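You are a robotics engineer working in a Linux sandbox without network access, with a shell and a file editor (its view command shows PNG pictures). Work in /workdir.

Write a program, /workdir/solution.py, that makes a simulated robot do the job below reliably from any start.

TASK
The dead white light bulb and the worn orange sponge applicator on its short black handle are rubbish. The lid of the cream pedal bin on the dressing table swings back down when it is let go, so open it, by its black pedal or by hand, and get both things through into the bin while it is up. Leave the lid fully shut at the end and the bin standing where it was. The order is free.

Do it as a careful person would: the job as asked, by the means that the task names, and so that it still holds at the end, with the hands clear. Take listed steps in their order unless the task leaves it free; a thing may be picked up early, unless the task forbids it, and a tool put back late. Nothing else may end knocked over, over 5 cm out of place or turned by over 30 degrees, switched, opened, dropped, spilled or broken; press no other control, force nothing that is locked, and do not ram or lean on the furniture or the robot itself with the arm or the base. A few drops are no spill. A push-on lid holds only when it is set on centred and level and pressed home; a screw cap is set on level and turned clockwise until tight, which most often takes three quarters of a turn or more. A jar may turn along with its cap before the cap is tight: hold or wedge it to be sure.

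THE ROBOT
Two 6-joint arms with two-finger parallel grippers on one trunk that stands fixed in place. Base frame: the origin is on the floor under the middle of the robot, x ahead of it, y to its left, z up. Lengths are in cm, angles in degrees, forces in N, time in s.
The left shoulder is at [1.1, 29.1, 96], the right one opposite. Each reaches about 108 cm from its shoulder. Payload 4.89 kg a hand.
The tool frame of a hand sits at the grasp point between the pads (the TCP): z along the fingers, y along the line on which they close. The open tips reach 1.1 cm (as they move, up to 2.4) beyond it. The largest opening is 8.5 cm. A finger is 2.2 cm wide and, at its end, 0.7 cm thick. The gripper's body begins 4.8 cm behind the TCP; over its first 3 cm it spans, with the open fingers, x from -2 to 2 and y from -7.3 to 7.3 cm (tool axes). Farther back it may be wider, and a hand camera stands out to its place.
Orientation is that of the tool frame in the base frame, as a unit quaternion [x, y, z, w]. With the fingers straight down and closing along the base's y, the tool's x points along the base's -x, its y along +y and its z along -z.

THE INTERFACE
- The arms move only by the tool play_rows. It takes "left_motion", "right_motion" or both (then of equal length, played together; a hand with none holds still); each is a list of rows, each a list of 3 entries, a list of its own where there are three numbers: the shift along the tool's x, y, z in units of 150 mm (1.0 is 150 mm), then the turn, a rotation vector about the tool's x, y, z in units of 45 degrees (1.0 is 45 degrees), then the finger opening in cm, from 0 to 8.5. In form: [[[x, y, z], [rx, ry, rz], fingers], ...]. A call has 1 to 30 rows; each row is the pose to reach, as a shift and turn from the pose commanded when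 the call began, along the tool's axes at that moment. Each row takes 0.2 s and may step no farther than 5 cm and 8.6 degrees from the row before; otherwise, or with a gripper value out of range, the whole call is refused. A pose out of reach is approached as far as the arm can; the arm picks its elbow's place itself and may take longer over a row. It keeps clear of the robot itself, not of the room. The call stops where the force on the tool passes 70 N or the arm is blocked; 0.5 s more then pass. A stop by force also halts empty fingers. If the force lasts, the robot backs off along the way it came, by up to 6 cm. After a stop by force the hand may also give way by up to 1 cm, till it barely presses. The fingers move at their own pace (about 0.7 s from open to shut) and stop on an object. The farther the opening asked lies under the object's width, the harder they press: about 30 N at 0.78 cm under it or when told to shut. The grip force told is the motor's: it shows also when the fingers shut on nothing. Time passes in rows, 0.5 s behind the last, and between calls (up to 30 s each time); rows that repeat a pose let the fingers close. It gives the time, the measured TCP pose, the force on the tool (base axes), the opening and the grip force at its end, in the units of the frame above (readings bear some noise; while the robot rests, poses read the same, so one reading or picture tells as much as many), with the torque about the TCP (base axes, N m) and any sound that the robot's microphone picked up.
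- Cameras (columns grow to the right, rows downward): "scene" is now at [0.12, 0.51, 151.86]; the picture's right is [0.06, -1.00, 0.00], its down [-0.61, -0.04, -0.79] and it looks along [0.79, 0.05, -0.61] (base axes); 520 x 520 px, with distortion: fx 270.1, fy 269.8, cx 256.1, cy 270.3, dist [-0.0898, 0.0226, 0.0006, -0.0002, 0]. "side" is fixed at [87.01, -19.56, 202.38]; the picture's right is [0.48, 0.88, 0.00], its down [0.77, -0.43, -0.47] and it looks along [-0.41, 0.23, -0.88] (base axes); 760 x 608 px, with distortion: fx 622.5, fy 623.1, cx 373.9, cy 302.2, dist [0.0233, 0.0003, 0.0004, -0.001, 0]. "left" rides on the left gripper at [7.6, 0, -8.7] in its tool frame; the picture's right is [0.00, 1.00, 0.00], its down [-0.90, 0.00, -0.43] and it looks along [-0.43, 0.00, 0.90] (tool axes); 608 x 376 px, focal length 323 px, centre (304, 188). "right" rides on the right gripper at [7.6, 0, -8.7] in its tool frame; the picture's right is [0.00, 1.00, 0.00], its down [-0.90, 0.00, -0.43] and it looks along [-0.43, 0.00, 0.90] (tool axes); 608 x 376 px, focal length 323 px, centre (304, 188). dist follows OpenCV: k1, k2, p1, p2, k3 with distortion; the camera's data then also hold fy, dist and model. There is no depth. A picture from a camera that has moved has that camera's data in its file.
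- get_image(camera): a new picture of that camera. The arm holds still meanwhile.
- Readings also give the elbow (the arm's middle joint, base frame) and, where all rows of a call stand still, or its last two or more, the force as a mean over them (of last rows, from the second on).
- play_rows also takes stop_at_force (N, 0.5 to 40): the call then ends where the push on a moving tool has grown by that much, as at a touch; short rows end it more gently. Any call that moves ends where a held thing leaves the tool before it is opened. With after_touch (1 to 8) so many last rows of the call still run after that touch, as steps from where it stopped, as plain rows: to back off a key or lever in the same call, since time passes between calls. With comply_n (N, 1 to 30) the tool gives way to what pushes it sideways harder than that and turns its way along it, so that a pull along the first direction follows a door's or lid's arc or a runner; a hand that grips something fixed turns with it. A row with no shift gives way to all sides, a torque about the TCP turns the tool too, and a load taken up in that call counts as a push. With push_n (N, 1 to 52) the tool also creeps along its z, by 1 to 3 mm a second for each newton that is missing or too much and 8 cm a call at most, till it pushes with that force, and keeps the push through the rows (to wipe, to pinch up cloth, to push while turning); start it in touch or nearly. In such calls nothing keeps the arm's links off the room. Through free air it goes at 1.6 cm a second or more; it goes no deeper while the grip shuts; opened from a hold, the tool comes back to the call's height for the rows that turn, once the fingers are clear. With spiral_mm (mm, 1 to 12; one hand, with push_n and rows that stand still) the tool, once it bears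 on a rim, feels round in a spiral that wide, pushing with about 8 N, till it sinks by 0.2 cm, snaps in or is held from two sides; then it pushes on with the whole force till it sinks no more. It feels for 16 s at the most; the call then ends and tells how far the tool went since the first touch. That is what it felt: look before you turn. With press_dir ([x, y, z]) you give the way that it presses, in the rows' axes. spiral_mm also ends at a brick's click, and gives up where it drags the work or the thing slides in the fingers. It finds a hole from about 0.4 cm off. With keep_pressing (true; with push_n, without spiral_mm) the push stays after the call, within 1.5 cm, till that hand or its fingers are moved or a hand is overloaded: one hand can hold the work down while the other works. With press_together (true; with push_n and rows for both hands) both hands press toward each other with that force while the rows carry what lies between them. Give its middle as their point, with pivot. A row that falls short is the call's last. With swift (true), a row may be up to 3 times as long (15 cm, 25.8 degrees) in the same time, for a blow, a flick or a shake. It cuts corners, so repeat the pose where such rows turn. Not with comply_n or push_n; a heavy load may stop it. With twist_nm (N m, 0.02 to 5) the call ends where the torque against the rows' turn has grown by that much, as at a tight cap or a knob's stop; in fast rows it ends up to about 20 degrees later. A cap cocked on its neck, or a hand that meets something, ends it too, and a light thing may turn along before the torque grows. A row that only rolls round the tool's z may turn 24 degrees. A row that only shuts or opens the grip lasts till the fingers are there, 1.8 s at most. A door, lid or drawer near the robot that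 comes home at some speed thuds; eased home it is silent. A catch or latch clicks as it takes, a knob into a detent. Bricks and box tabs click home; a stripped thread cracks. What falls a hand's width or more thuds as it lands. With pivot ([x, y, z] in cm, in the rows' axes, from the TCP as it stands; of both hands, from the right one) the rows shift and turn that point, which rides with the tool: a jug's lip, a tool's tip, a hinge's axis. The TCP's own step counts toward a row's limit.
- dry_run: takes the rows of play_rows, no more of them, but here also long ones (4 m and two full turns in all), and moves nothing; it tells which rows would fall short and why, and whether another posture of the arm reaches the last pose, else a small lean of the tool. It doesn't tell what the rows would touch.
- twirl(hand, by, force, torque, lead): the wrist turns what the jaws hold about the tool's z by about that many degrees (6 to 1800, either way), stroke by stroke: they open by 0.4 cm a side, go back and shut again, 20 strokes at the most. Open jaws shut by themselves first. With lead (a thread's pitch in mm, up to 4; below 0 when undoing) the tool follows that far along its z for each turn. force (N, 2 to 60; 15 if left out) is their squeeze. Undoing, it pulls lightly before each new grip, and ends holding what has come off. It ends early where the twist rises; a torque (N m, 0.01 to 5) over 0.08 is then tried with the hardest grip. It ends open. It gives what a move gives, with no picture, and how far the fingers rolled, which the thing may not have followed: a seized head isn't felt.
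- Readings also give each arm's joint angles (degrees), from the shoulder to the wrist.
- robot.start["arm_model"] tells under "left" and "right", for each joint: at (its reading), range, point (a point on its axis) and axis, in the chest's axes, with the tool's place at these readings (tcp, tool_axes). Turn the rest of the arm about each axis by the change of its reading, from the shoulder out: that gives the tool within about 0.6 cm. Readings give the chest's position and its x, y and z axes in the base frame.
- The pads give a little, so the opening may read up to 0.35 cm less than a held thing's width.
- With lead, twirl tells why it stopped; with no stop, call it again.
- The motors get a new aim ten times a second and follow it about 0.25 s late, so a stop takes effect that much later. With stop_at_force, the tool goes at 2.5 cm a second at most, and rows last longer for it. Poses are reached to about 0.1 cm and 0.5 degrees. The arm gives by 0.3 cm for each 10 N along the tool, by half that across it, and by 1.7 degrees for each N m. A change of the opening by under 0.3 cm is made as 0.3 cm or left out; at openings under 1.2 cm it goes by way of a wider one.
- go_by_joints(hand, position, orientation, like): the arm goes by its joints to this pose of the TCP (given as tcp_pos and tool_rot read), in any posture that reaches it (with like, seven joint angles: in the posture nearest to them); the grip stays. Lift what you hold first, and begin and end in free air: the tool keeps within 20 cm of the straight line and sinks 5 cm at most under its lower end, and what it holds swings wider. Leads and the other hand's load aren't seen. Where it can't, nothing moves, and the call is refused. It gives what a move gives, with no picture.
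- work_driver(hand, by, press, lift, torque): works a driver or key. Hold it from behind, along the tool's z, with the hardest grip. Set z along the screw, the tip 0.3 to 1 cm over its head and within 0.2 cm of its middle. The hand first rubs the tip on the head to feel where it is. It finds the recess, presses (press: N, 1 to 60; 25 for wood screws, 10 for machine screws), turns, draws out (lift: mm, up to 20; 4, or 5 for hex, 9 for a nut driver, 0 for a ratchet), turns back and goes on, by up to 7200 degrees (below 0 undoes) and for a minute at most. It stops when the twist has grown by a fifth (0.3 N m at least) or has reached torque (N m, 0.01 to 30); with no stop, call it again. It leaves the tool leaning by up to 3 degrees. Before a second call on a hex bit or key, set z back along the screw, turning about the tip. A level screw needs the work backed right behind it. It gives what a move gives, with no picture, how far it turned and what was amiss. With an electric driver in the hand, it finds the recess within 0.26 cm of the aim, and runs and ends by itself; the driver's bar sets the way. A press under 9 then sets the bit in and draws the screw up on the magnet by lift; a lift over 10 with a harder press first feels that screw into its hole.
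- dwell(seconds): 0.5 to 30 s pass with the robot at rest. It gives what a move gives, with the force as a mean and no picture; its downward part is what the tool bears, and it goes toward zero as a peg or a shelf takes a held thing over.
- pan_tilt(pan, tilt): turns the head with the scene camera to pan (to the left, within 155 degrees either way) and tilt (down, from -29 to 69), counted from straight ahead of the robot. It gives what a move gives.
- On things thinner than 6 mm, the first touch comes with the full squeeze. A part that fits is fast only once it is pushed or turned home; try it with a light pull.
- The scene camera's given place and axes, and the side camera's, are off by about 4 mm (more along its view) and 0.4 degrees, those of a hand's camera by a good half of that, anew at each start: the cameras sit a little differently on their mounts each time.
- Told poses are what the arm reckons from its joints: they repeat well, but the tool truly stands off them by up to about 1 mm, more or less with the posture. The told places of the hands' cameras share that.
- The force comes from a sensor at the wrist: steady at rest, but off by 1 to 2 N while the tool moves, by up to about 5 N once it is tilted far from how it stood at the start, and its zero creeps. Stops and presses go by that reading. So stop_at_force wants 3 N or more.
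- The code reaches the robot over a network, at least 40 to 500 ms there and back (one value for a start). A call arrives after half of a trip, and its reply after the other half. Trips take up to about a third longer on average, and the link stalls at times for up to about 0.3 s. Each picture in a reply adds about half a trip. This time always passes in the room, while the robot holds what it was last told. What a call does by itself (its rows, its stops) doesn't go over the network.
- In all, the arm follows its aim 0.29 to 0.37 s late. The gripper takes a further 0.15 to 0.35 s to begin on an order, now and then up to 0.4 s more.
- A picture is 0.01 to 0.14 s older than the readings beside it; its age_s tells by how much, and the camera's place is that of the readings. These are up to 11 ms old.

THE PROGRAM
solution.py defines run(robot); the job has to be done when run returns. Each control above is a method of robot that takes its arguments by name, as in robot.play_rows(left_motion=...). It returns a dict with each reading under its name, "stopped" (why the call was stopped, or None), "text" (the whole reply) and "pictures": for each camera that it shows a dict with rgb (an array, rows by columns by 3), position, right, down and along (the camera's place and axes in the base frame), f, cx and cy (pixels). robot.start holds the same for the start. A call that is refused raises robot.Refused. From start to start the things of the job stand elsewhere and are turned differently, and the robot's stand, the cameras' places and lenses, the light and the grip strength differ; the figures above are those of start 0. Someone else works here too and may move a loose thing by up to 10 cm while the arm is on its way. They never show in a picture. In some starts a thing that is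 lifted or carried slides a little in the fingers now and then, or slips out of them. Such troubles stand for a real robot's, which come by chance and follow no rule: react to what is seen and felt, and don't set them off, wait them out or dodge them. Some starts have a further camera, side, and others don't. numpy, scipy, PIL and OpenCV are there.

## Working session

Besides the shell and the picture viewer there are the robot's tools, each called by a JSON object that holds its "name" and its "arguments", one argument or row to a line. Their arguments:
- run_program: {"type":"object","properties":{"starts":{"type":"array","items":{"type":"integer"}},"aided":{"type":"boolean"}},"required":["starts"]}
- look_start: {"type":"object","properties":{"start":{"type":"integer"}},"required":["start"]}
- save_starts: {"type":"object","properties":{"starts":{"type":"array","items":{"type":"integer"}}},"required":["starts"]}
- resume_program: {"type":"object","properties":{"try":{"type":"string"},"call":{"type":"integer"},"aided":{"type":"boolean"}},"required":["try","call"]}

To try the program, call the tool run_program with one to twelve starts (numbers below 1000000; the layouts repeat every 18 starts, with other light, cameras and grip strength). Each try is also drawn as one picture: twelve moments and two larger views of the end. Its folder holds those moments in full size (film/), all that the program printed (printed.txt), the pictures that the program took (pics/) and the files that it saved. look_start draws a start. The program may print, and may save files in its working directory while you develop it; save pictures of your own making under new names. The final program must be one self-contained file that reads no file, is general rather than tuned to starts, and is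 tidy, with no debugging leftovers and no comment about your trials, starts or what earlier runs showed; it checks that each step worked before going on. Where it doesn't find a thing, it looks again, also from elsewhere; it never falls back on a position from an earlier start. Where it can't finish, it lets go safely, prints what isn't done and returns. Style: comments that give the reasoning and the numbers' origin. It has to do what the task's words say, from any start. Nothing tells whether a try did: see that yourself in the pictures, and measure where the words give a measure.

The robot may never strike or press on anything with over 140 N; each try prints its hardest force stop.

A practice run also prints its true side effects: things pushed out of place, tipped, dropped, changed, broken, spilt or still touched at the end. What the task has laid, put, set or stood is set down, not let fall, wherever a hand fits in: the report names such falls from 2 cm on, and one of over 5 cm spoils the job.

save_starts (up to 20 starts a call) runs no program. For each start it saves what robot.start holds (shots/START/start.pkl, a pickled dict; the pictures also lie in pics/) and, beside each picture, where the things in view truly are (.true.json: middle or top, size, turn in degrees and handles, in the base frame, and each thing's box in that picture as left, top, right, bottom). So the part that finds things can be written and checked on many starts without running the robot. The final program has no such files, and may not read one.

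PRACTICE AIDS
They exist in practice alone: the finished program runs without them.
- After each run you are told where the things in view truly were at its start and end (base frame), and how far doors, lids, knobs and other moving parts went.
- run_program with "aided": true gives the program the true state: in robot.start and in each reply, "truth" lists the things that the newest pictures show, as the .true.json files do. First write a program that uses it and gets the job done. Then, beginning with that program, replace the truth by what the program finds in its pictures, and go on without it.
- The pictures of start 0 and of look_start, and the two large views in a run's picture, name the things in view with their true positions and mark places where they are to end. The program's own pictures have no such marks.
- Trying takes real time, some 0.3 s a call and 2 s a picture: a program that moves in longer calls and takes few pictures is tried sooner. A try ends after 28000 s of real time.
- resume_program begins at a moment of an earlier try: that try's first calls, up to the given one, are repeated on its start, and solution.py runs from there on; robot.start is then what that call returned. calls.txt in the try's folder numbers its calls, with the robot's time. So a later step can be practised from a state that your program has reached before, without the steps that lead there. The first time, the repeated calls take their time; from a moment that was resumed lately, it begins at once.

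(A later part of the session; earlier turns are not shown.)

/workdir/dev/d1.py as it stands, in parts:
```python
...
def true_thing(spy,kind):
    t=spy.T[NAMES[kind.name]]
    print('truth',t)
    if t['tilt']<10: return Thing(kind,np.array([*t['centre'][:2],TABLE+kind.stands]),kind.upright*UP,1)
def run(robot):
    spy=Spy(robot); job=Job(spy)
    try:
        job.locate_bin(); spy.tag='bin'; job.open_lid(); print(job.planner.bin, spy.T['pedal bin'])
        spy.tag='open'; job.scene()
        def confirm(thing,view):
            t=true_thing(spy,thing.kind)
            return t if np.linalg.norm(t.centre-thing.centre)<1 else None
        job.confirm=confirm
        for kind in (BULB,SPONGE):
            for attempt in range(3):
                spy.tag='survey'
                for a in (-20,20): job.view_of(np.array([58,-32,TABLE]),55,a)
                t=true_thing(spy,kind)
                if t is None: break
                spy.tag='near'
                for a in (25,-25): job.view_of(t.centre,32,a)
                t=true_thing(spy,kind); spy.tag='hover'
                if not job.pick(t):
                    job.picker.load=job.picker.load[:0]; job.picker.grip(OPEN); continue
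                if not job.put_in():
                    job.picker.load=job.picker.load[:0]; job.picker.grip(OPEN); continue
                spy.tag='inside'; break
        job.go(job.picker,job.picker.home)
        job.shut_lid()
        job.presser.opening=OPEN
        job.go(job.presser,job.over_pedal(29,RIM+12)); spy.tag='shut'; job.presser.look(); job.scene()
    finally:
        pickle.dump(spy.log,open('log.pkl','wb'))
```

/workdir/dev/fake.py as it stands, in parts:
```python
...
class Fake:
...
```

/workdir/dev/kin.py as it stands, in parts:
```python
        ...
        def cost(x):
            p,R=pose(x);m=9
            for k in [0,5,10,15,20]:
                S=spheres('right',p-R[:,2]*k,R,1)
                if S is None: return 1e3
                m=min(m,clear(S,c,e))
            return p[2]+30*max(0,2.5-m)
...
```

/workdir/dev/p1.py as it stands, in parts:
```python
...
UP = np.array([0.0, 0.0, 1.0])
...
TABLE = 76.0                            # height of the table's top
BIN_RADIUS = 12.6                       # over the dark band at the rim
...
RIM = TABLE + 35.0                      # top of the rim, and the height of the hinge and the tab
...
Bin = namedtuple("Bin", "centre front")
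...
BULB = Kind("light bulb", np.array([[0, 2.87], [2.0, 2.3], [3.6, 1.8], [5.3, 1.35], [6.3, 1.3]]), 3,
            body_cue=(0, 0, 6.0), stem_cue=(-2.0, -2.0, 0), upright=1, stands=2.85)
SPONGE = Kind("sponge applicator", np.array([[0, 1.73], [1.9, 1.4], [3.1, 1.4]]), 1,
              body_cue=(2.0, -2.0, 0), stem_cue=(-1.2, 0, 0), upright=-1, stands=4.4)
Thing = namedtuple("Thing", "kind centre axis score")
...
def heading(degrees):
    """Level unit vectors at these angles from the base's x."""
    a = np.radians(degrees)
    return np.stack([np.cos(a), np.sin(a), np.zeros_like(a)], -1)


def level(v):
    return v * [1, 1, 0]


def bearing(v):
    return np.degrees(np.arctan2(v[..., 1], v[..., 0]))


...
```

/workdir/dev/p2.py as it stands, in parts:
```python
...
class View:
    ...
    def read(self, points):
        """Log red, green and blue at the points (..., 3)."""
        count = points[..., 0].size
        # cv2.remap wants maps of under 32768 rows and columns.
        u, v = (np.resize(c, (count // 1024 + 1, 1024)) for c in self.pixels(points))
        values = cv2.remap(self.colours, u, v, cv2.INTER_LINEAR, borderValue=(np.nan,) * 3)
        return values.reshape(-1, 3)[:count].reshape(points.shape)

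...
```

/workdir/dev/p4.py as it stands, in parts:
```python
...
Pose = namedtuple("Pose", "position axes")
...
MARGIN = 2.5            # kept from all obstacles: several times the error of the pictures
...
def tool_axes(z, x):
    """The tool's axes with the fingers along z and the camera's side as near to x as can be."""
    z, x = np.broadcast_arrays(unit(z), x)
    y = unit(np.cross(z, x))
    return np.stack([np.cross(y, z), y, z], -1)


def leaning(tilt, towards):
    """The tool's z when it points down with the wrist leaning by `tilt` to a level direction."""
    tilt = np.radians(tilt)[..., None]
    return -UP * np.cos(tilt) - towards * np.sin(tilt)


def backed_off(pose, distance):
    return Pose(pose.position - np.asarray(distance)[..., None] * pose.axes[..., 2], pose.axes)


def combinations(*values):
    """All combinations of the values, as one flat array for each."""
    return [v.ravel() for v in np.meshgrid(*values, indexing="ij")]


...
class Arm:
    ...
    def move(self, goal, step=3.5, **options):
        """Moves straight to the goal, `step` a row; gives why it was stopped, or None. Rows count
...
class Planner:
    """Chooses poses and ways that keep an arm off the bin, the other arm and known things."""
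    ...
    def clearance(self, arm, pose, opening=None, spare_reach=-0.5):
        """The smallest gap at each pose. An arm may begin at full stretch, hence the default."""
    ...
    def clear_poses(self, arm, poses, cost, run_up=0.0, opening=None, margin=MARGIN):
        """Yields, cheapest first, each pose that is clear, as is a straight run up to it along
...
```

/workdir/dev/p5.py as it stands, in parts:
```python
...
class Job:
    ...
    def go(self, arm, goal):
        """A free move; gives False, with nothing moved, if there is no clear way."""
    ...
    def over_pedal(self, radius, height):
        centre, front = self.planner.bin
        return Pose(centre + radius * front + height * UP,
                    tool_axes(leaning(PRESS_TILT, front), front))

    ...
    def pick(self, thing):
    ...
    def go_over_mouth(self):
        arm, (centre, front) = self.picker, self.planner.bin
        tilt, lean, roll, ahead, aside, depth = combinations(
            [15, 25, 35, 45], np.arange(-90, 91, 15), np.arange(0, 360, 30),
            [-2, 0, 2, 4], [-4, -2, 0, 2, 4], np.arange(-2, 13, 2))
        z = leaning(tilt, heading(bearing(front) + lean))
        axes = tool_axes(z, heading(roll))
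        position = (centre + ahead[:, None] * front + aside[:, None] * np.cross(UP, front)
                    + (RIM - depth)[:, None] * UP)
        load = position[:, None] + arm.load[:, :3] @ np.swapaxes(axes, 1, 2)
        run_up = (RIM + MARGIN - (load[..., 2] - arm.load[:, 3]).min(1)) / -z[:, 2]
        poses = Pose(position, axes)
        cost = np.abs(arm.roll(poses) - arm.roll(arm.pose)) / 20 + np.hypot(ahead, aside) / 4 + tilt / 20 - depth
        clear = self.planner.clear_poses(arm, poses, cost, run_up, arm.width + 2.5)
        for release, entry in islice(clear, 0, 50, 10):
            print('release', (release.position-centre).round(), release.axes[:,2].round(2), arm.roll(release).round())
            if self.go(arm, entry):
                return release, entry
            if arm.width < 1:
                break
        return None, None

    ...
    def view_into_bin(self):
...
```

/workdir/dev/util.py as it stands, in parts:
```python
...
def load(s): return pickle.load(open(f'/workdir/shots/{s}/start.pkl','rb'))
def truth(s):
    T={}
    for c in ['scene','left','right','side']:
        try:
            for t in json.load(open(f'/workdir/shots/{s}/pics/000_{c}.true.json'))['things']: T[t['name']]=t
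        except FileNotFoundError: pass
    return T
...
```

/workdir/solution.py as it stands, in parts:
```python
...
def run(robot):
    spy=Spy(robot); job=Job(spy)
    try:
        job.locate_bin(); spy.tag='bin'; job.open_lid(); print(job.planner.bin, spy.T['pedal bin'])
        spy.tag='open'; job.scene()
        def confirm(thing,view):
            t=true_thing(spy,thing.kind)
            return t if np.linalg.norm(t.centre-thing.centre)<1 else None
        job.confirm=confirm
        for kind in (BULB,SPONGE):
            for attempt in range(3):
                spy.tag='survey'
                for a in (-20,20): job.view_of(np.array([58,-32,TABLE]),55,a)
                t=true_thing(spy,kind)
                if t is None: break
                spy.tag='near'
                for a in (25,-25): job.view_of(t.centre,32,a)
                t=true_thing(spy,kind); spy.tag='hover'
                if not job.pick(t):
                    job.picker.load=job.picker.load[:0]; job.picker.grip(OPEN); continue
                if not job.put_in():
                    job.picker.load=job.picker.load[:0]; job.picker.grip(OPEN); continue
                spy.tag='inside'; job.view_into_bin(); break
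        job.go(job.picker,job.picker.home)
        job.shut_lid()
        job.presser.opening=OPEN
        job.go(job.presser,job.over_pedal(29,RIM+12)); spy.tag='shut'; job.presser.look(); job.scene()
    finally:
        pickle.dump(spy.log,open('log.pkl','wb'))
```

View /workdir/start0/pics/000_side.png

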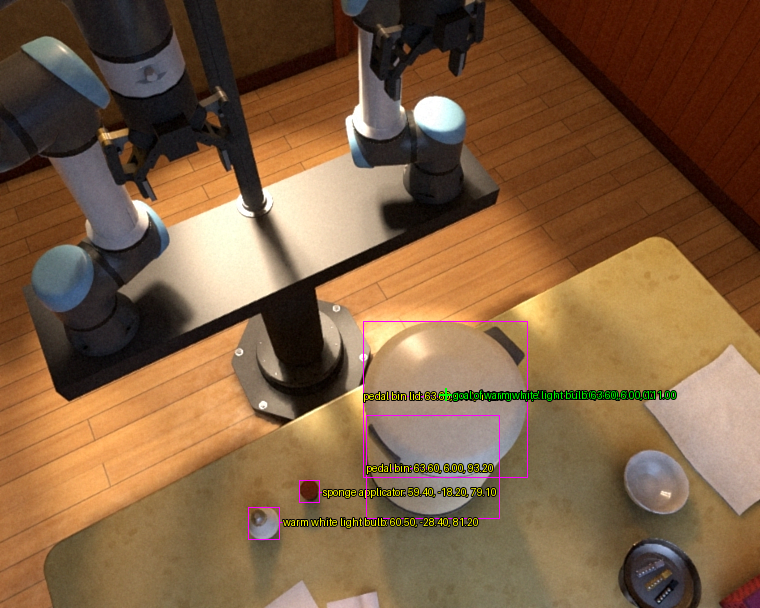

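```bash
cd /workdir/dev; python3 - <<'E'
from util import *
for n in range(18):
    T=truth(n); d=load(n)
    print(n, np.round(T['pedal bin']['centre'][:2],1), round(T['pedal bin']['yaw']-90), np.round(T['warm white light bulb']['centre'],1), np.round(T['sponge applicator']['centre'],1), d['chest position'], list(d['pictures']))
print(T.keys()); print(T['warm white light bulb']); print(T['sponge applicator'])
E
nproc
```

```text
0 [63.6  6. ] -259 [ 60.5 -28.4  81.2] [ 59.4 -18.2  79.1] [-0.01, -0.0, 96.0] ['scene', 'right', 'left', 'side']
1 [65.9 10.8] -252 [ 57.  -39.7  81.2] [ 57.1 -53.1  79.1] [0.01, 0.0, 96.02] ['scene', 'right', 'left', 'side']
2 [57.5 13.9] -230 [ 62.7 -21.3  81.2] [ 43.7 -36.1  79.1] [0.01, -0.01, 96.0] ['scene', 'right', 'left', 'side']
3 [60.1  8.9] -214 [ 60.5 -42.   81.2] [ 47.9 -39.1  79.1] [-0.01, 0.0, 96.02] ['scene', 'right', 'left', 'side']
4 [69.4  3. ] -234 [ 57.4 -36.4  81.2] [ 56.3 -27.1  79.1] [0.0, -0.01, 95.99] ['scene', 'right', 'left', 'side']
5 [62.7 18.5] -190 [ 64.9 -24.   81.2] [ 52.6 -22.2  79.1] [0.0, -0.0, 96.01] ['scene', 'right', 'left', 'side']
6 [72.9  4. ] -226 [ 60.4 -42.   81.2] [ 60.1 -22.9  79.1] [0.0, 0.01, 96.02] ['scene', 'right', 'left', 'side']
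7 [63.6 -1.9] -190 [ 53.4 -46.6  81.2] [ 43.1 -26.6  79.1] [0.01, 0.0, 95.99] ['scene', 'right', 'left', 'side']
8 [67.7 12.3] -232 [ 59.8 -27.2  81.2] [ 60.6 -11.6  79.1] [0.0, 0.02, 95.99] ['scene', 'right', 'left', 'side']
9 [61.5  8.3] -257 [ 56.6 -40.6  81.2] [ 66.6 -29.5  79.1] [-0.0, 0.01, 96.01] ['scene', 'right', 'left', 'side']
10 [71.4 19.6] -263 [52.6 -7.9 81.2] [ 61.  -42.4  79.1] [0.02, -0.01, 96.01] ['scene', 'right', 'left', 'side']
11 [59.3 20.3] -238 [ 55.8 -37.3  81.2] [ 54.4 -10.5  79.1] [0.0, -0.01, 96.0] ['scene', 'right', 'left', 'side']
12 [69.1 -1.7] -245 [ 56.4 -42.6  81.2] [ 47.6 -38.6  79.1] [-0.01, 0.0, 96.0] ['scene', 'right', 'left', 'side']
13 [67.9 11.1] -216 [ 52.3 -35.5  81.2] [ 61.3 -11.3  79.1] [-0.01, -0.01, 96.0] ['scene', 'right', 'left', 'side']
14 [63.7 12.1] -189 [ 47.4 -13.4  81.2] [ 59.6 -39.3  79.1] [0.0, -0.0, 95.99] ['scene', 'right', 'left', 'side']
15 [64.4  5.7] -192 [ 47.9 -17.1  81.2] [ 62.1 -51.3  79.1] [-0.01, -0.01, 96.01] ['scene', 'right', 'left', 'side']
16 [62.4 17.7] -257 [46.8 -9.5 81.2] [ 61.1 -16.6  79.1] [-0.0, -0.01, 96.01] ['scene', 'right', 'left', 'side']
17 [63.4 19.2] -187 [ 53.4 -46.9  81.2] [ 52.  -39.   79.1] [-0.02, -0.01, 95.99] ['scene', 'right', 'left', 'side']
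dict_keys(['pedal bin lid', 'sponge applicator', 'pedal bin', 'warm white light bulb'])
{'name': 'warm white light bulb', 'centre': [53.4, -46.9, 81.2], 'size': [5.8, 5.8, 10.5], 'yaw': 15.0, 'tilt': 0, 'foot_top_z': [76.0, 86.5], 'box': [368, 498, 388, 521]}
{'name': 'sponge applicator', 'centre': [52.0, -39.0, 79.1], 'size': [3.6, 3.4, 6.1], 'yaw': 16.0, 'tilt': 0, 'foot_top_z': [76.0, 82.1], 'box': [372, 473, 385, 486]}
2
```

```bash
cd /workdir/dev; cat > a.py <<'E'
src=open('fake.py').read().split("for n in range(18):")[0]
exec(src)
for (bx,by,phi) in [(71.4,19.6,97),(74,21,95),(74,21,130),(73,10,95),(74,0,95),(60,22,95)]:
  for kind in (BULB,SPONGE):
    r=Fake(10); job=Job(r)
    job.planner=Planner((job.presser,job.picker),Bin(np.array([bx,by,0]),heading(phi*1.)))
    job.go(job.presser,job.over_pedal(29,RIM+12)); job.presser.opening=0; job.go(job.presser,job.over_pedal(20,90)); job.presser.move(job.over_pedal(17.2,80)); job.planner.lid_up=True
    job.confirm=lambda t,v:t
    t=Thing(kind,np.array([55,-30,TABLE+kind.stands]),kind.upright*UP,1)
    job.pick(t)
    arm, (centre, front) = job.picker, job.planner.bin
    tilt, lean, roll, ahead, aside, depth = combinations(
            [25, 35, 45,55,65], np.arange(0, 121, 15), np.arange(0, 360, 30),
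            [-2, 0, 2, 4], [ 0, 2, 4,6], np.arange(-6, 7, 2))
    z = leaning(tilt, heading(bearing(front) + lean))
    axes = tool_axes(z, heading(roll))
    position = (centre + ahead[:, None] * front + aside[:, None] * np.cross(UP, front) + (RIM - depth)[:, None] * UP)
    load = position[:, None] + arm.load[:, :3] @ np.swapaxes(axes, 1, 2)
    run_up = (RIM + MARGIN - (load[..., 2] - arm.load[:, 3]).min(1)) / -z[:, 2]
    poses=Pose(position,axes)
    g=np.min([job.planner.clearance(arm,backed_off(poses,s*run_up),arm.width+2.5,1) for s in np.linspace(0,1,6)],0)
    print(bx,by,phi,kind.name)
    for d in np.arange(-6,7,2):
        m=depth==d; i=np.flatnonzero(m)[g[m].argmax()]
        print('   depth',d,round(g[i],1),'tilt',tilt[i],'lean',lean[i],'roll',roll[i],ahead[i],aside[i],run_up[i].round(1))
E
python3 a.py | grep -v -e grasp -e lifted
```

```text
71.4 19.6 97 light bulb
   depth -6 4.1 tilt 65 lean 75 roll 0 2 6 7.1
   depth -4 3.0 tilt 65 lean 90 roll 0 4 4 11.8
   depth -2 2.5 tilt 45 lean 105 roll 180 4 4 12.9
   depth 0 1.7 tilt 35 lean 105 roll 180 4 4 14.6
   depth 2 1.2 tilt 35 lean 105 roll 180 4 4 17.0
   depth 4 0.5 tilt 35 lean 90 roll 0 0 2 19.4
   depth 6 -0.1 tilt 25 lean 105 roll 180 2 4 20.5Traceback (most recent call last):
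  File "/workdir/dev/a.py", line 5, in <module>
    r=Fake(10); job=Job(r)
  File "<string>", line 7, in __init__
TypeError: 'numpy.ndarray' object is not callable
```

```bash
cd /workdir/dev; sed -i 's/^    load = position/    ld = position/; s/(load\[\.\.\., 2\]/(ld[..., 2]/' a.py; python3 a.py | grep -v -e grasp -e lifted
```

```text
71.4 19.6 97 light bulb
   depth -6 4.1 tilt 65 lean 75 roll 0 2 6 7.1
   depth -4 3.0 tilt 65 lean 90 roll 0 4 4 11.8
   depth -2 2.5 tilt 45 lean 105 roll 180 4 4 12.9
   depth 0 1.7 tilt 35 lean 105 roll 180 4 4 14.6
   depth 2 1.2 tilt 35 lean 105 roll 180 4 4 17.0
   depth 4 0.5 tilt 35 lean 90 roll 0 0 2 19.4
   depth 6 -0.1 tilt 25 lean 105 roll 180 2 4 20.5
71.4 19.6 97 sponge applicator
   depth -6 4.1 tilt 65 lean 90 roll 0 4 6 -1.0
   depth -4 3.6 tilt 55 lean 90 roll 180 2 6 3.5
   depth -2 2.7 tilt 45 lean 90 roll 0 2 6 6.2
   depth 0 1.7 tilt 35 lean 105 roll 180 4 4 8.2
   depth 2 1.2 tilt 35 lean 105 roll 180 4 4 10.6
   depth 4 0.3 tilt 35 lean 90 roll 0 0 2 13.1
   depth 6 -0.3 tilt 25 lean 90 roll 0 0 4 14.3
74 21 95 light bulb
   depth -6 4.0 tilt 65 lean 75 roll 180 2 6 7.1
   depth -4 3.1 tilt 65 lean 90 roll 0 2 4 11.8
   depth -2 2.4 tilt 55 lean 90 roll 0 2 4 14.1
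   depth 0 1.7 tilt 45 lean 90 roll 0 2 4 15.7
   depth 2 1.2 tilt 45 lean 90 roll 0 0 2 18.5
   depth 4 0.3 tilt 35 lean 90 roll 0 0 2 19.4
   depth 6 -0.1 tilt 25 lean 90 roll 0 0 4 20.5
74 21 95 sponge applicator
   depth -6 4.0 tilt 65 lean 90 roll 0 4 6 -1.0
   depth -4 3.5 tilt 55 lean 90 roll 0 4 6 3.5
   depth -2 2.6 tilt 45 lean 90 roll 0 2 6 6.2
   depth 0 1.7 tilt 45 lean 90 roll 0 2 4 9.0
   depth 2 1.2 tilt 45 lean 90 roll 0 0 2 11.9
   depth 4 0.3 tilt 35 lean 90 roll 0 0 2 13.1
   depth 6 -0.1 tilt 25 lean 90 roll 0 0 4 14.3
74 21 130 light bulb
   depth -6 5.8 tilt 45 lean 60 roll 180 2 4 7.2
   depth -4 5.3 tilt 45 lean 45 roll 0 2 2 10.0
   depth -2 4.0 tilt 45 lean 45 roll 0 0 2 12.9
   depth 0 3.6 tilt 35 lean 60 roll 0 2 0 14.6
   depth 2 2.6 tilt 35 lean 60 roll 0 0 0 17.0
   depth 4 1.8 tilt 25 lean 60 roll 0 2 2 18.3
   depth 6 0.9 tilt 35 lean 45 roll 0 -2 0 21.9
74 21 130 sponge applicator
   depth -6 6.5 tilt 35 lean 60 roll 180 4 2 0.8
   depth -4 5.4 tilt 35 lean 45 roll 180 2 4 3.3
   depth -2 4.6 tilt 45 lean 45 roll 0 0 2 6.2
   depth 0 3.6 tilt 35 lean 60 roll 0 2 0 8.2
   depth 2 2.6 tilt 35 lean 60 roll 0 0 0 10.6
   depth 4 1.8 tilt 25 lean 60 roll 90 -2 0 12.1
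   depth 6 1.6 tilt 25 lean 60 roll 60 -2 0 14.3
73 10 95 light bulb
   depth -6 4.1 tilt 55 lean 75 roll 150 2 6 7.2
   depth -4 3.3 tilt 55 lean 90 roll 0 4 4 10.7
   depth -2 2.7 tilt 55 lean 90 roll 0 2 2 14.1
   depth 0 1.8 tilt 35 lean 90 roll 0 2 4 14.6
   depth 2 1.4 tilt 45 lean 75 roll 0 -2 2 18.5
   depth 4 0.5 tilt 35 lean 75 roll 0 -2 2 19.4
   depth 6 -0.1 tilt 35 lean 90 roll 0 0 0 21.9
73 10 95 sponge applicator
   depth -6 4.6 tilt 55 lean 90 roll 180 4 6 0.0
   depth -4 3.5 tilt 55 lean 90 roll 0 4 6 3.5
   depth -2 2.7 tilt 55 lean 90 roll 0 2 2 7.0
   depth 0 1.9 tilt 45 lean 90 roll 0 2 4 9.0
   depth 2 1.4 tilt 45 lean 75 roll 0 -2 2 11.9
   depth 4 0.5 tilt 35 lean 90 roll 0 0 2 13.1
   depth 6 -0.1 tilt 35 lean 90 roll 0 0 0 15.5
74 0 95 light bulb
   depth -6 4.9 tilt 65 lean 60 roll 330 4 4 7.1
   depth -4 3.6 tilt 45 lean 90 roll 0 4 4 10.0
   depth -2 2.9 tilt 55 lean 90 roll 0 2 2 14.1
   depth 0 2.5 tilt 45 lean 90 roll 0 2 2 15.7
   depth 2 1.5 tilt 45 lean 75 roll 0 -2 0 18.5
   depth 4 1.1 tilt 25 lean 75 roll 0 0 4 18.3
   depth 6 0.1 tilt 35 lean 75 roll 0 -2 0 21.9
74 0 95 sponge applicator
   depth -6 5.1 tilt 55 lean 60 roll 150 4 6 0.0
   depth -4 4.1 tilt 55 lean 90 roll 0 4 4 3.5
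   depth -2 2.9 tilt 55 lean 90 roll 0 2 2 7.0
   depth 0 2.5 tilt 45 lean 90 roll 0 2 2 9.0
   depth 2 1.5 tilt 45 lean 75 roll 0 -2 0 11.9
   depth 4 1.1 tilt 25 lean 75 roll 0 0 4 12.1
   depth 6 0.1 tilt 35 lean 75 roll 0 -2 0 15.5
60 22 95 light bulb
   depth -6 3.0 tilt 65 lean 90 roll 180 2 6 7.1
   depth -4 2.5 tilt 65 lean 90 roll 0 2 6 11.8
   depth -2 1.7 tilt 25 lean 75 roll 150 0 6 11.7
   depth 0 1.3 tilt 45 lean 90 roll 0 0 4 15.7
   depth 2 0.7 tilt 35 lean 90 roll 0 0 4 17.0
   depth 4 -0.1 tilt 35 lean 120 roll 180 4 4 19.4
   depth 6 -0.7 tilt 35 lean 120 roll 180 4 4 21.9
60 22 95 sponge applicator
   depth -6 3.2 tilt 45 lean 105 roll 180 4 6 0.5
   depth -4 2.9 tilt 65 lean 90 roll 0 4 6 3.7
   depth -2 1.9 tilt 55 lean 90 roll 0 2 6 7.0
   depth 0 1.3 tilt 45 lean 90 roll 180 0 4 9.0
   depth 2 0.7 tilt 35 lean 90 roll 0 0 4 10.6
   depth 4 0.0 tilt 35 lean 120 roll 180 4 4 13.1
   depth 6 -0.9 tilt 35 lean 90 roll 60 -2 0 15.5
```

```bash
cd /workdir/dev; python3 - <<'E'
s=open('p5.py').read()
s=s.replace('''            [15, 25, 35, 45], np.arange(-90, 91, 15), np.arange(0, 360, 30),
            [-2, 0, 2, 4], [-4, -2, 0, 2, 4], np.arange(-2, 13, 2))
        z = leaning(tilt, heading(bearing(front) + lean))''','''            [15, 25, 35, 45, 60], np.arange(90, 241, 15), np.arange(0, 360, 30),
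            [-2, 0, 2, 4], np.arange(-4, 7, 2), np.arange(-6, 13, 2))
        z = leaning(tilt, heading(lean))''')
s=s.replace('''        run_up = (RIM + MARGIN - (load[..., 2] - arm.load[:, 3]).min(1)) / -z[:, 2]
''','''        run_up = np.maximum((RIM + MARGIN - (load[..., 2] - arm.load[:, 3]).min(1)) / -z[:, 2], 0)
        inside = (np.linalg.norm(level(load - centre), axis=-1) + arm.load[:, 3]).max(1) < BIN_RADIUS - 1.2 - MARGIN
''')
s=s.replace('''        clear = self.planner.clear_poses(arm, poses, cost, run_up, arm.width + 2.5)''','''        poses = Pose(position[inside], axes[inside])
        clear = self.planner.clear_poses(arm, poses, cost[inside], run_up[inside], arm.width + 2.5)''')
open('p5.py','w').write(s)
s=open('d1.py').read()
s=s.replace("spy.tag='inside'; break","spy.tag='inside'; job.view_into_bin(); break")
s=s.replace("print('truth',t)","print('truth',t['name'],t['centre'],t['tilt'],t['yaw'])")
open('d1.py','w').write(s)
E
python3 fake.py | grep -v -e grasp -e lifted -e '^in' -e entry -e "^$" -e right_ -e chest -e head | head -150
```

```text
-20.80254892260305 21.95053228882805
--- 0 [63.6  6.   0. ] 100.99999999999999
release [ -4.   1. 113.] [ 0.71 -0.   -0.71] 32.0
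  way right [ 60. -28.  94.] [ 50.   7. 122.] [array([ 60., -28., 125.]), array([ 45.,  -5., 125.]), array([ 50.,   7., 125.])] 0.2
]]
  way right [ 49. -14.  98.] [ 59. -18.  91.] [array([ 50., -18., 101.])] 0.0
release [ -6.  -1. 113.] [ 0.55 -0.15 -0.82] 32.0
  way right [ 59. -18.  88.] [ 55.   6. 118.] [array([ 27.,  -4., 101.]), array([ 27.,  -4., 118.])] 1.5
]]
peek [ -3.   3. 120.] [ 0.43 -0.16 -0.89] -128.0
  way right [ 55.   6. 118.] [ 60.   9. 120.] [array([ 53.,  12., 118.])] 0.0
  way right [ 60.   9. 120.] [ 35. -16. 146.] [array([ 52.,   9., 125.])] 0.3
  t 3.8 299 7.5
--- 1 [65.9 10.8  0. ] 108.00000000000001
release [ -5.   3. 115.] [ 0.26 -0.   -0.97] -24.0
  way right [ 57. -40.  94.] [ 58.  13. 124.] [array([ 57., -40., 125.]), array([ 49.,  11., 125.])] 0.3
]
  way right [ 58.  13. 124.] [ 40. -25. 116.] [array([ 45.,   5., 118.])] 0.4
release [ -4.   1. 113.] [ 0.42 -0.   -0.91] 4.0
  way right [ 57. -53.  88.] [ 59.  11. 118.] [array([ 57., -53., 118.]), array([ 49.,  11., 118.])] 0.4
]
peek [ -3.   4. 120.] [ 0.39 -0.26 -0.88] -109.0
  way right [ 59.  11. 118.] [ 62.  15. 120.] [array([ 54.,  14., 118.])] 0.0
  way right [ 62.  15. 120.] [ 36. -15. 146.] [array([ 54.,  14., 125.])] 0.2
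  t 2.9 296 7.6
--- 2 [57.5 13.9  0. ] 130.0
release [ -3.   0. 111.] [ 0.41  0.11 -0.91] 9.0
  way right [ 63. -21.  94.] [ 49.  13. 124.] [array([ 42.,  -2., 118.]), array([ 42.,  -2., 124.])] 0.2
]]
  way right [ 49.  13. 124.] [ 40. -25. 116.] [array([ 45.,   2., 118.])] 0.0
release [ -4.  -1. 111.] [ 0.26 -0.   -0.97] 10.0
  way right [ 44. -36.  88.] [ 51.  13. 118.] [array([ 43.,   5., 118.]), array([ 43.,   5., 118.])] 0.2
]]
peek [ -4.   3. 116.] [ 0.45 -0.15 -0.88] -119.0
  way right [ 51.  13. 118.] [ 53.  16. 116.] [array([ 46.,  14., 118.])] 0.0
  way right [ 53.  16. 116.] [ 37. -10. 146.] [array([ 43.,   5., 133.])] 0.1
  t 1.9 287 7.3
--- 3 [60.1  8.9  0. ] 146.00000000000003
release [  2.  -1. 109.] [ 0.42 -0.   -0.91] -29.0
  way right [ 60. -42.  94.] [ 55.   8. 124.] [array([ 60., -42., 125.]), array([ 50.,   3., 125.])] 0.2
]
  way right [ 55.   8. 124.] [ 40. -25. 116.] [array([ 52.,   0., 118.])] 0.1
release [ -1.  -2. 109.] [ 0.25 -0.07 -0.97] -25.0
  way right [ 48. -39.  88.] [ 57.   8. 118.] [array([ 48.,  -3., 118.])] 0.1
]
peek [ -4.   3. 116.] [ 0.35 -0.33 -0.88] -89.0
  t 1.5 281 7.5
--- 4 [69.4  3.   0. ] 126.0
release [ -3.   0. 109.] [ 0.26 -0.   -0.97] 28.0
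  way right [ 57. -36.  94.] [ 63.   3. 124.] [array([ 54., -13., 118.]), array([ 54., -13., 124.])] 0.1
]
release [ -3.   0. 109.] [ 0.25  0.07 -0.97] 28.0
  way right [ 56. -27.  88.] [ 64.   3. 118.] [array([ 55.,  -6., 118.]), array([ 55.,  -6., 118.])] 0.1
]
peek [ -4.   4. 116.] [ 0.34 -0.35 -0.87] -98.0
  t 1.5 274 7.7
--- 5 [62.7 18.5  0. ] 170.0
release [  0.   0. 109.] [ 0.25  0.07 -0.97] 8.0
  way right [ 65. -24.  94.] [ 59.  17. 124.] [array([ 63., -10., 101.]), array([ 63., -10., 124.])] 0.0
]]
release [  0.   0. 101.] [ 0.18  0.18 -0.97] 157.0
  way right [ 53. -22.  88.] [ 59.  15. 118.] [array([ 55.,  -9., 101.]), array([ 55.,  -9., 118.])] 0.0
]]
peek [ -4.  -2. 116.] [ 0.27  0.36 -0.89] 156.0
  t 1.2 292 7.4
--- 6 [72.9  4.   0. ] 134.0
release [ -0.  -3. 109.] [ 0.41 -0.11 -0.91] -36.0
  way right [ 60. -42.  94.] [ 66.   3. 124.] [array([ 60., -42., 125.]), array([ 63.,  -2., 125.])] 0.1
]
release [ -3.  -3. 109.] [ 0.18 -0.18 -0.97] -3.0
  way right [ 60. -23.  88.] [ 68.   3. 118.] [array([ 58.,  -5., 118.]), array([ 58.,  -5., 118.])] 0.1
]
peek [ -4.   4. 116.] [ 0.34 -0.34 -0.87] -99.0
  t 1.4 281 7.7
--- 7 [63.6 -1.9  0. ] 170.0
release [  0.   2. 103.] [ 0.25 -0.07 -0.97] -91.0
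  way right [ 53. -47.  94.] [ 59.   2. 124.] [array([ 54., -39., 101.]), array([ 54., -39., 124.])] 0.0
release [  2.   2. 101.] [ 0.25 -0.07 -0.97] -63.0
  way right [ 43. -27.  88.] [ 61.   1. 118.] [array([ 48., -17., 101.]), array([ 48., -17., 118.])] 0.0
peek [ -3.   3. 116.] [ 0.17 -0.43 -0.89] -66.0
  t 0.8 329 7.5
--- 8 [67.7 12.3  0. ] 127.99999999999997
release [ -3.   0. 111.] [ 0.41  0.11 -0.91] 3.0
  way right [ 60. -27.  94.] [ 59.  11. 124.] [array([ 60., -27., 125.]), array([ 56.,   9., 125.])] 0.1
]]
  way right [ 59.  11. 124.] [ 40. -25. 116.] [array([ 52.,  -3., 118.])] 0.0
release [ -4.   2. 109.] [ 0.18  0.18 -0.97] 35.0
  way right [ 61. -12.  88.] [ 62.  12. 118.] [array([ 49.,   1., 101.]), array([ 49.,   1., 118.])] 0.2
]]
peek [ -4.   3. 116.] [ 0.41 -0.26 -0.88] -109.0
  way right [ 64.  16. 116.] [ 36. -14. 146.] [array([ 53.,   4., 125.])] 0.0
  t 1.5 297 7.7
--- 9 [61.5  8.3  0. ] 103.00000000000001
release [ -4.   1. 113.] [ 0.71 -0.   -0.71] 34.0
  way right [ 57. -41.  94.] [ 48.   9. 122.] [array([ 42.,  -3., 125.])] 0.3
]
release [ -5.   3. 115.] [ 0.25  0.07 -0.97] 7.0
  way right [ 67. -30.  88.] [ 56.  11. 118.] [array([ 34.,   8., 101.]), array([ 34.,   8., 118.])] 1.1
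]
peek [ -4.   3. 120.] [ 0.43 -0.16 -0.89] -125.0
  way right [ 56.  11. 118.] [ 58.  11. 120.] [array([ 56.,  19., 125.])] 0.1
  way right [ 58.  11. 120.] [ 35. -17. 146.] [array([ 50.,  11., 125.])] 0.3
  t 3.4 277 7.5
--- 10 [71.4 19.6  0. ] 96.99999999999999
release [ -6.   1. 115.] [ 0.71 -0.   -0.71] 36.0
  way right [53. -8. 94.] [ 58.  21. 122.] [array([ 50.,  14., 125.])] 0.2
]
release [ -4.   3. 115.] [ 0.68  0.18 -0.71] 0.0
  way right [ 61. -42.  88.] [ 65.  22. 117.] [array([ 49.,  20., 118.])] 0.6
]
peek [ -5.   4. 120.] [ 0.63  0.07 -0.77] -160.0
  way right [ 65.  22. 117.] [ 67.  24. 120.] [array([ 63.,  28., 118.])] 0.1
  way right [ 67.  24. 120.] [ 37. -12. 146.] [array([ 61.,  26., 125.])] 0.2
  t 3.0 282 7.5
--- 11 [59.3 20.3  0. ] 122.0
release [ -3.  -2. 111.] [ 0.42 -0.   -0.91] 43.0
  way right [ 56. -37.  94.] [ 50.  18. 124.] [array([ 56., -37., 125.]), array([ 47.,   8., 125.])] 0.1
]]
release [ -3.  -2. 111.] [ 0.42 -0.   -0.91] 43.0
  way right [ 54. -10.  88.] [ 53.  18. 118.] [array([ 44.,   5., 101.]), array([ 44.,   5., 118.])] 0.1
]]
peek [ -7.   2. 116.] [ 0.46 -0.22 -0.86] -98.0
  way right [ 53.  22. 116.] [ 37. -11. 146.] [array([ 45.,  12., 125.])] 0.1
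  t 1.6 290 7.7
--- 12 [69.1 -1.7  0. ] 114.99999999999997
release [ -4.   0. 111.] [ 0.25 -0.07 -0.97] 26.0
  way right [ 56. -43.  94.] [ 61.  -1. 124.] [array([ 50., -13., 118.]), array([ 50., -13., 124.])] 0.2
]
release [ -1.   2. 111.] [ 0.41  0.11 -0.91] 26.0
  way right [ 48. -39.  88.] [ 65.  -1. 118.] [array([ 48., -39., 118.]), array([ 58.,  -5., 118.])] 0.1
]
peek [ -4.   4. 116.] [ 0.4  -0.26 -0.88] -119.0
  way right [ 65.  -1. 118.] [ 65.   2. 116.] [array([ 59.,   4., 118.])] 0.0
  way right [ 65.   2. 116.] [ 31. -23. 146.] [array([ 53.,  -6., 125.])] 0.0
  t 1.8 286 7.6
--- 13 [67.9 11.1  0. ] 144.0
release [ -2.  -3. 109.] [ 0.25 -0.07 -0.97] 2.0
  way right [ 52. -36.  94.] [ 62.   9. 124.] [array([ 52., -36., 125.]), array([ 58.,   5., 125.])] 0.1
]]
release [ -2.   1. 109.] [ 0.22  0.13 -0.97] 3.0
  way right [ 61. -11.  88.] [ 64.  11. 118.] [array([ 61., -11., 118.]), array([ 56.,  -1., 118.]), array([ 56.,  -1., 118.])] 0.1
]]
peek [ -5.   3. 116.] [ 0.42 -0.25 -0.87] -110.0
  t 1.3 287 7.6
--- 14 [63.7 12.1  0. ] 171.00000000000003
release [  0.   0. 107.] [ 0.25 -0.07 -0.97] -24.0
  way right [ 47. -13.  94.] [ 59.  13. 124.] [array([ 53.,  -7., 101.]), array([ 53.,  -7., 124.])] 0.0
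]
release [  2.   2. 101.] [ 0.25 -0.07 -0.97] -54.0
  way right [ 60. -39.  88.] [ 62.  15. 118.] [array([ 58.,  -9., 101.]), array([ 58.,  -9., 118.])] 0.0
```

```bash
cd /workdir/dev; cat p1.py p2.py p3.py p4.py p5.py d1.py > ../solution.py
```

```text
(no output)
```

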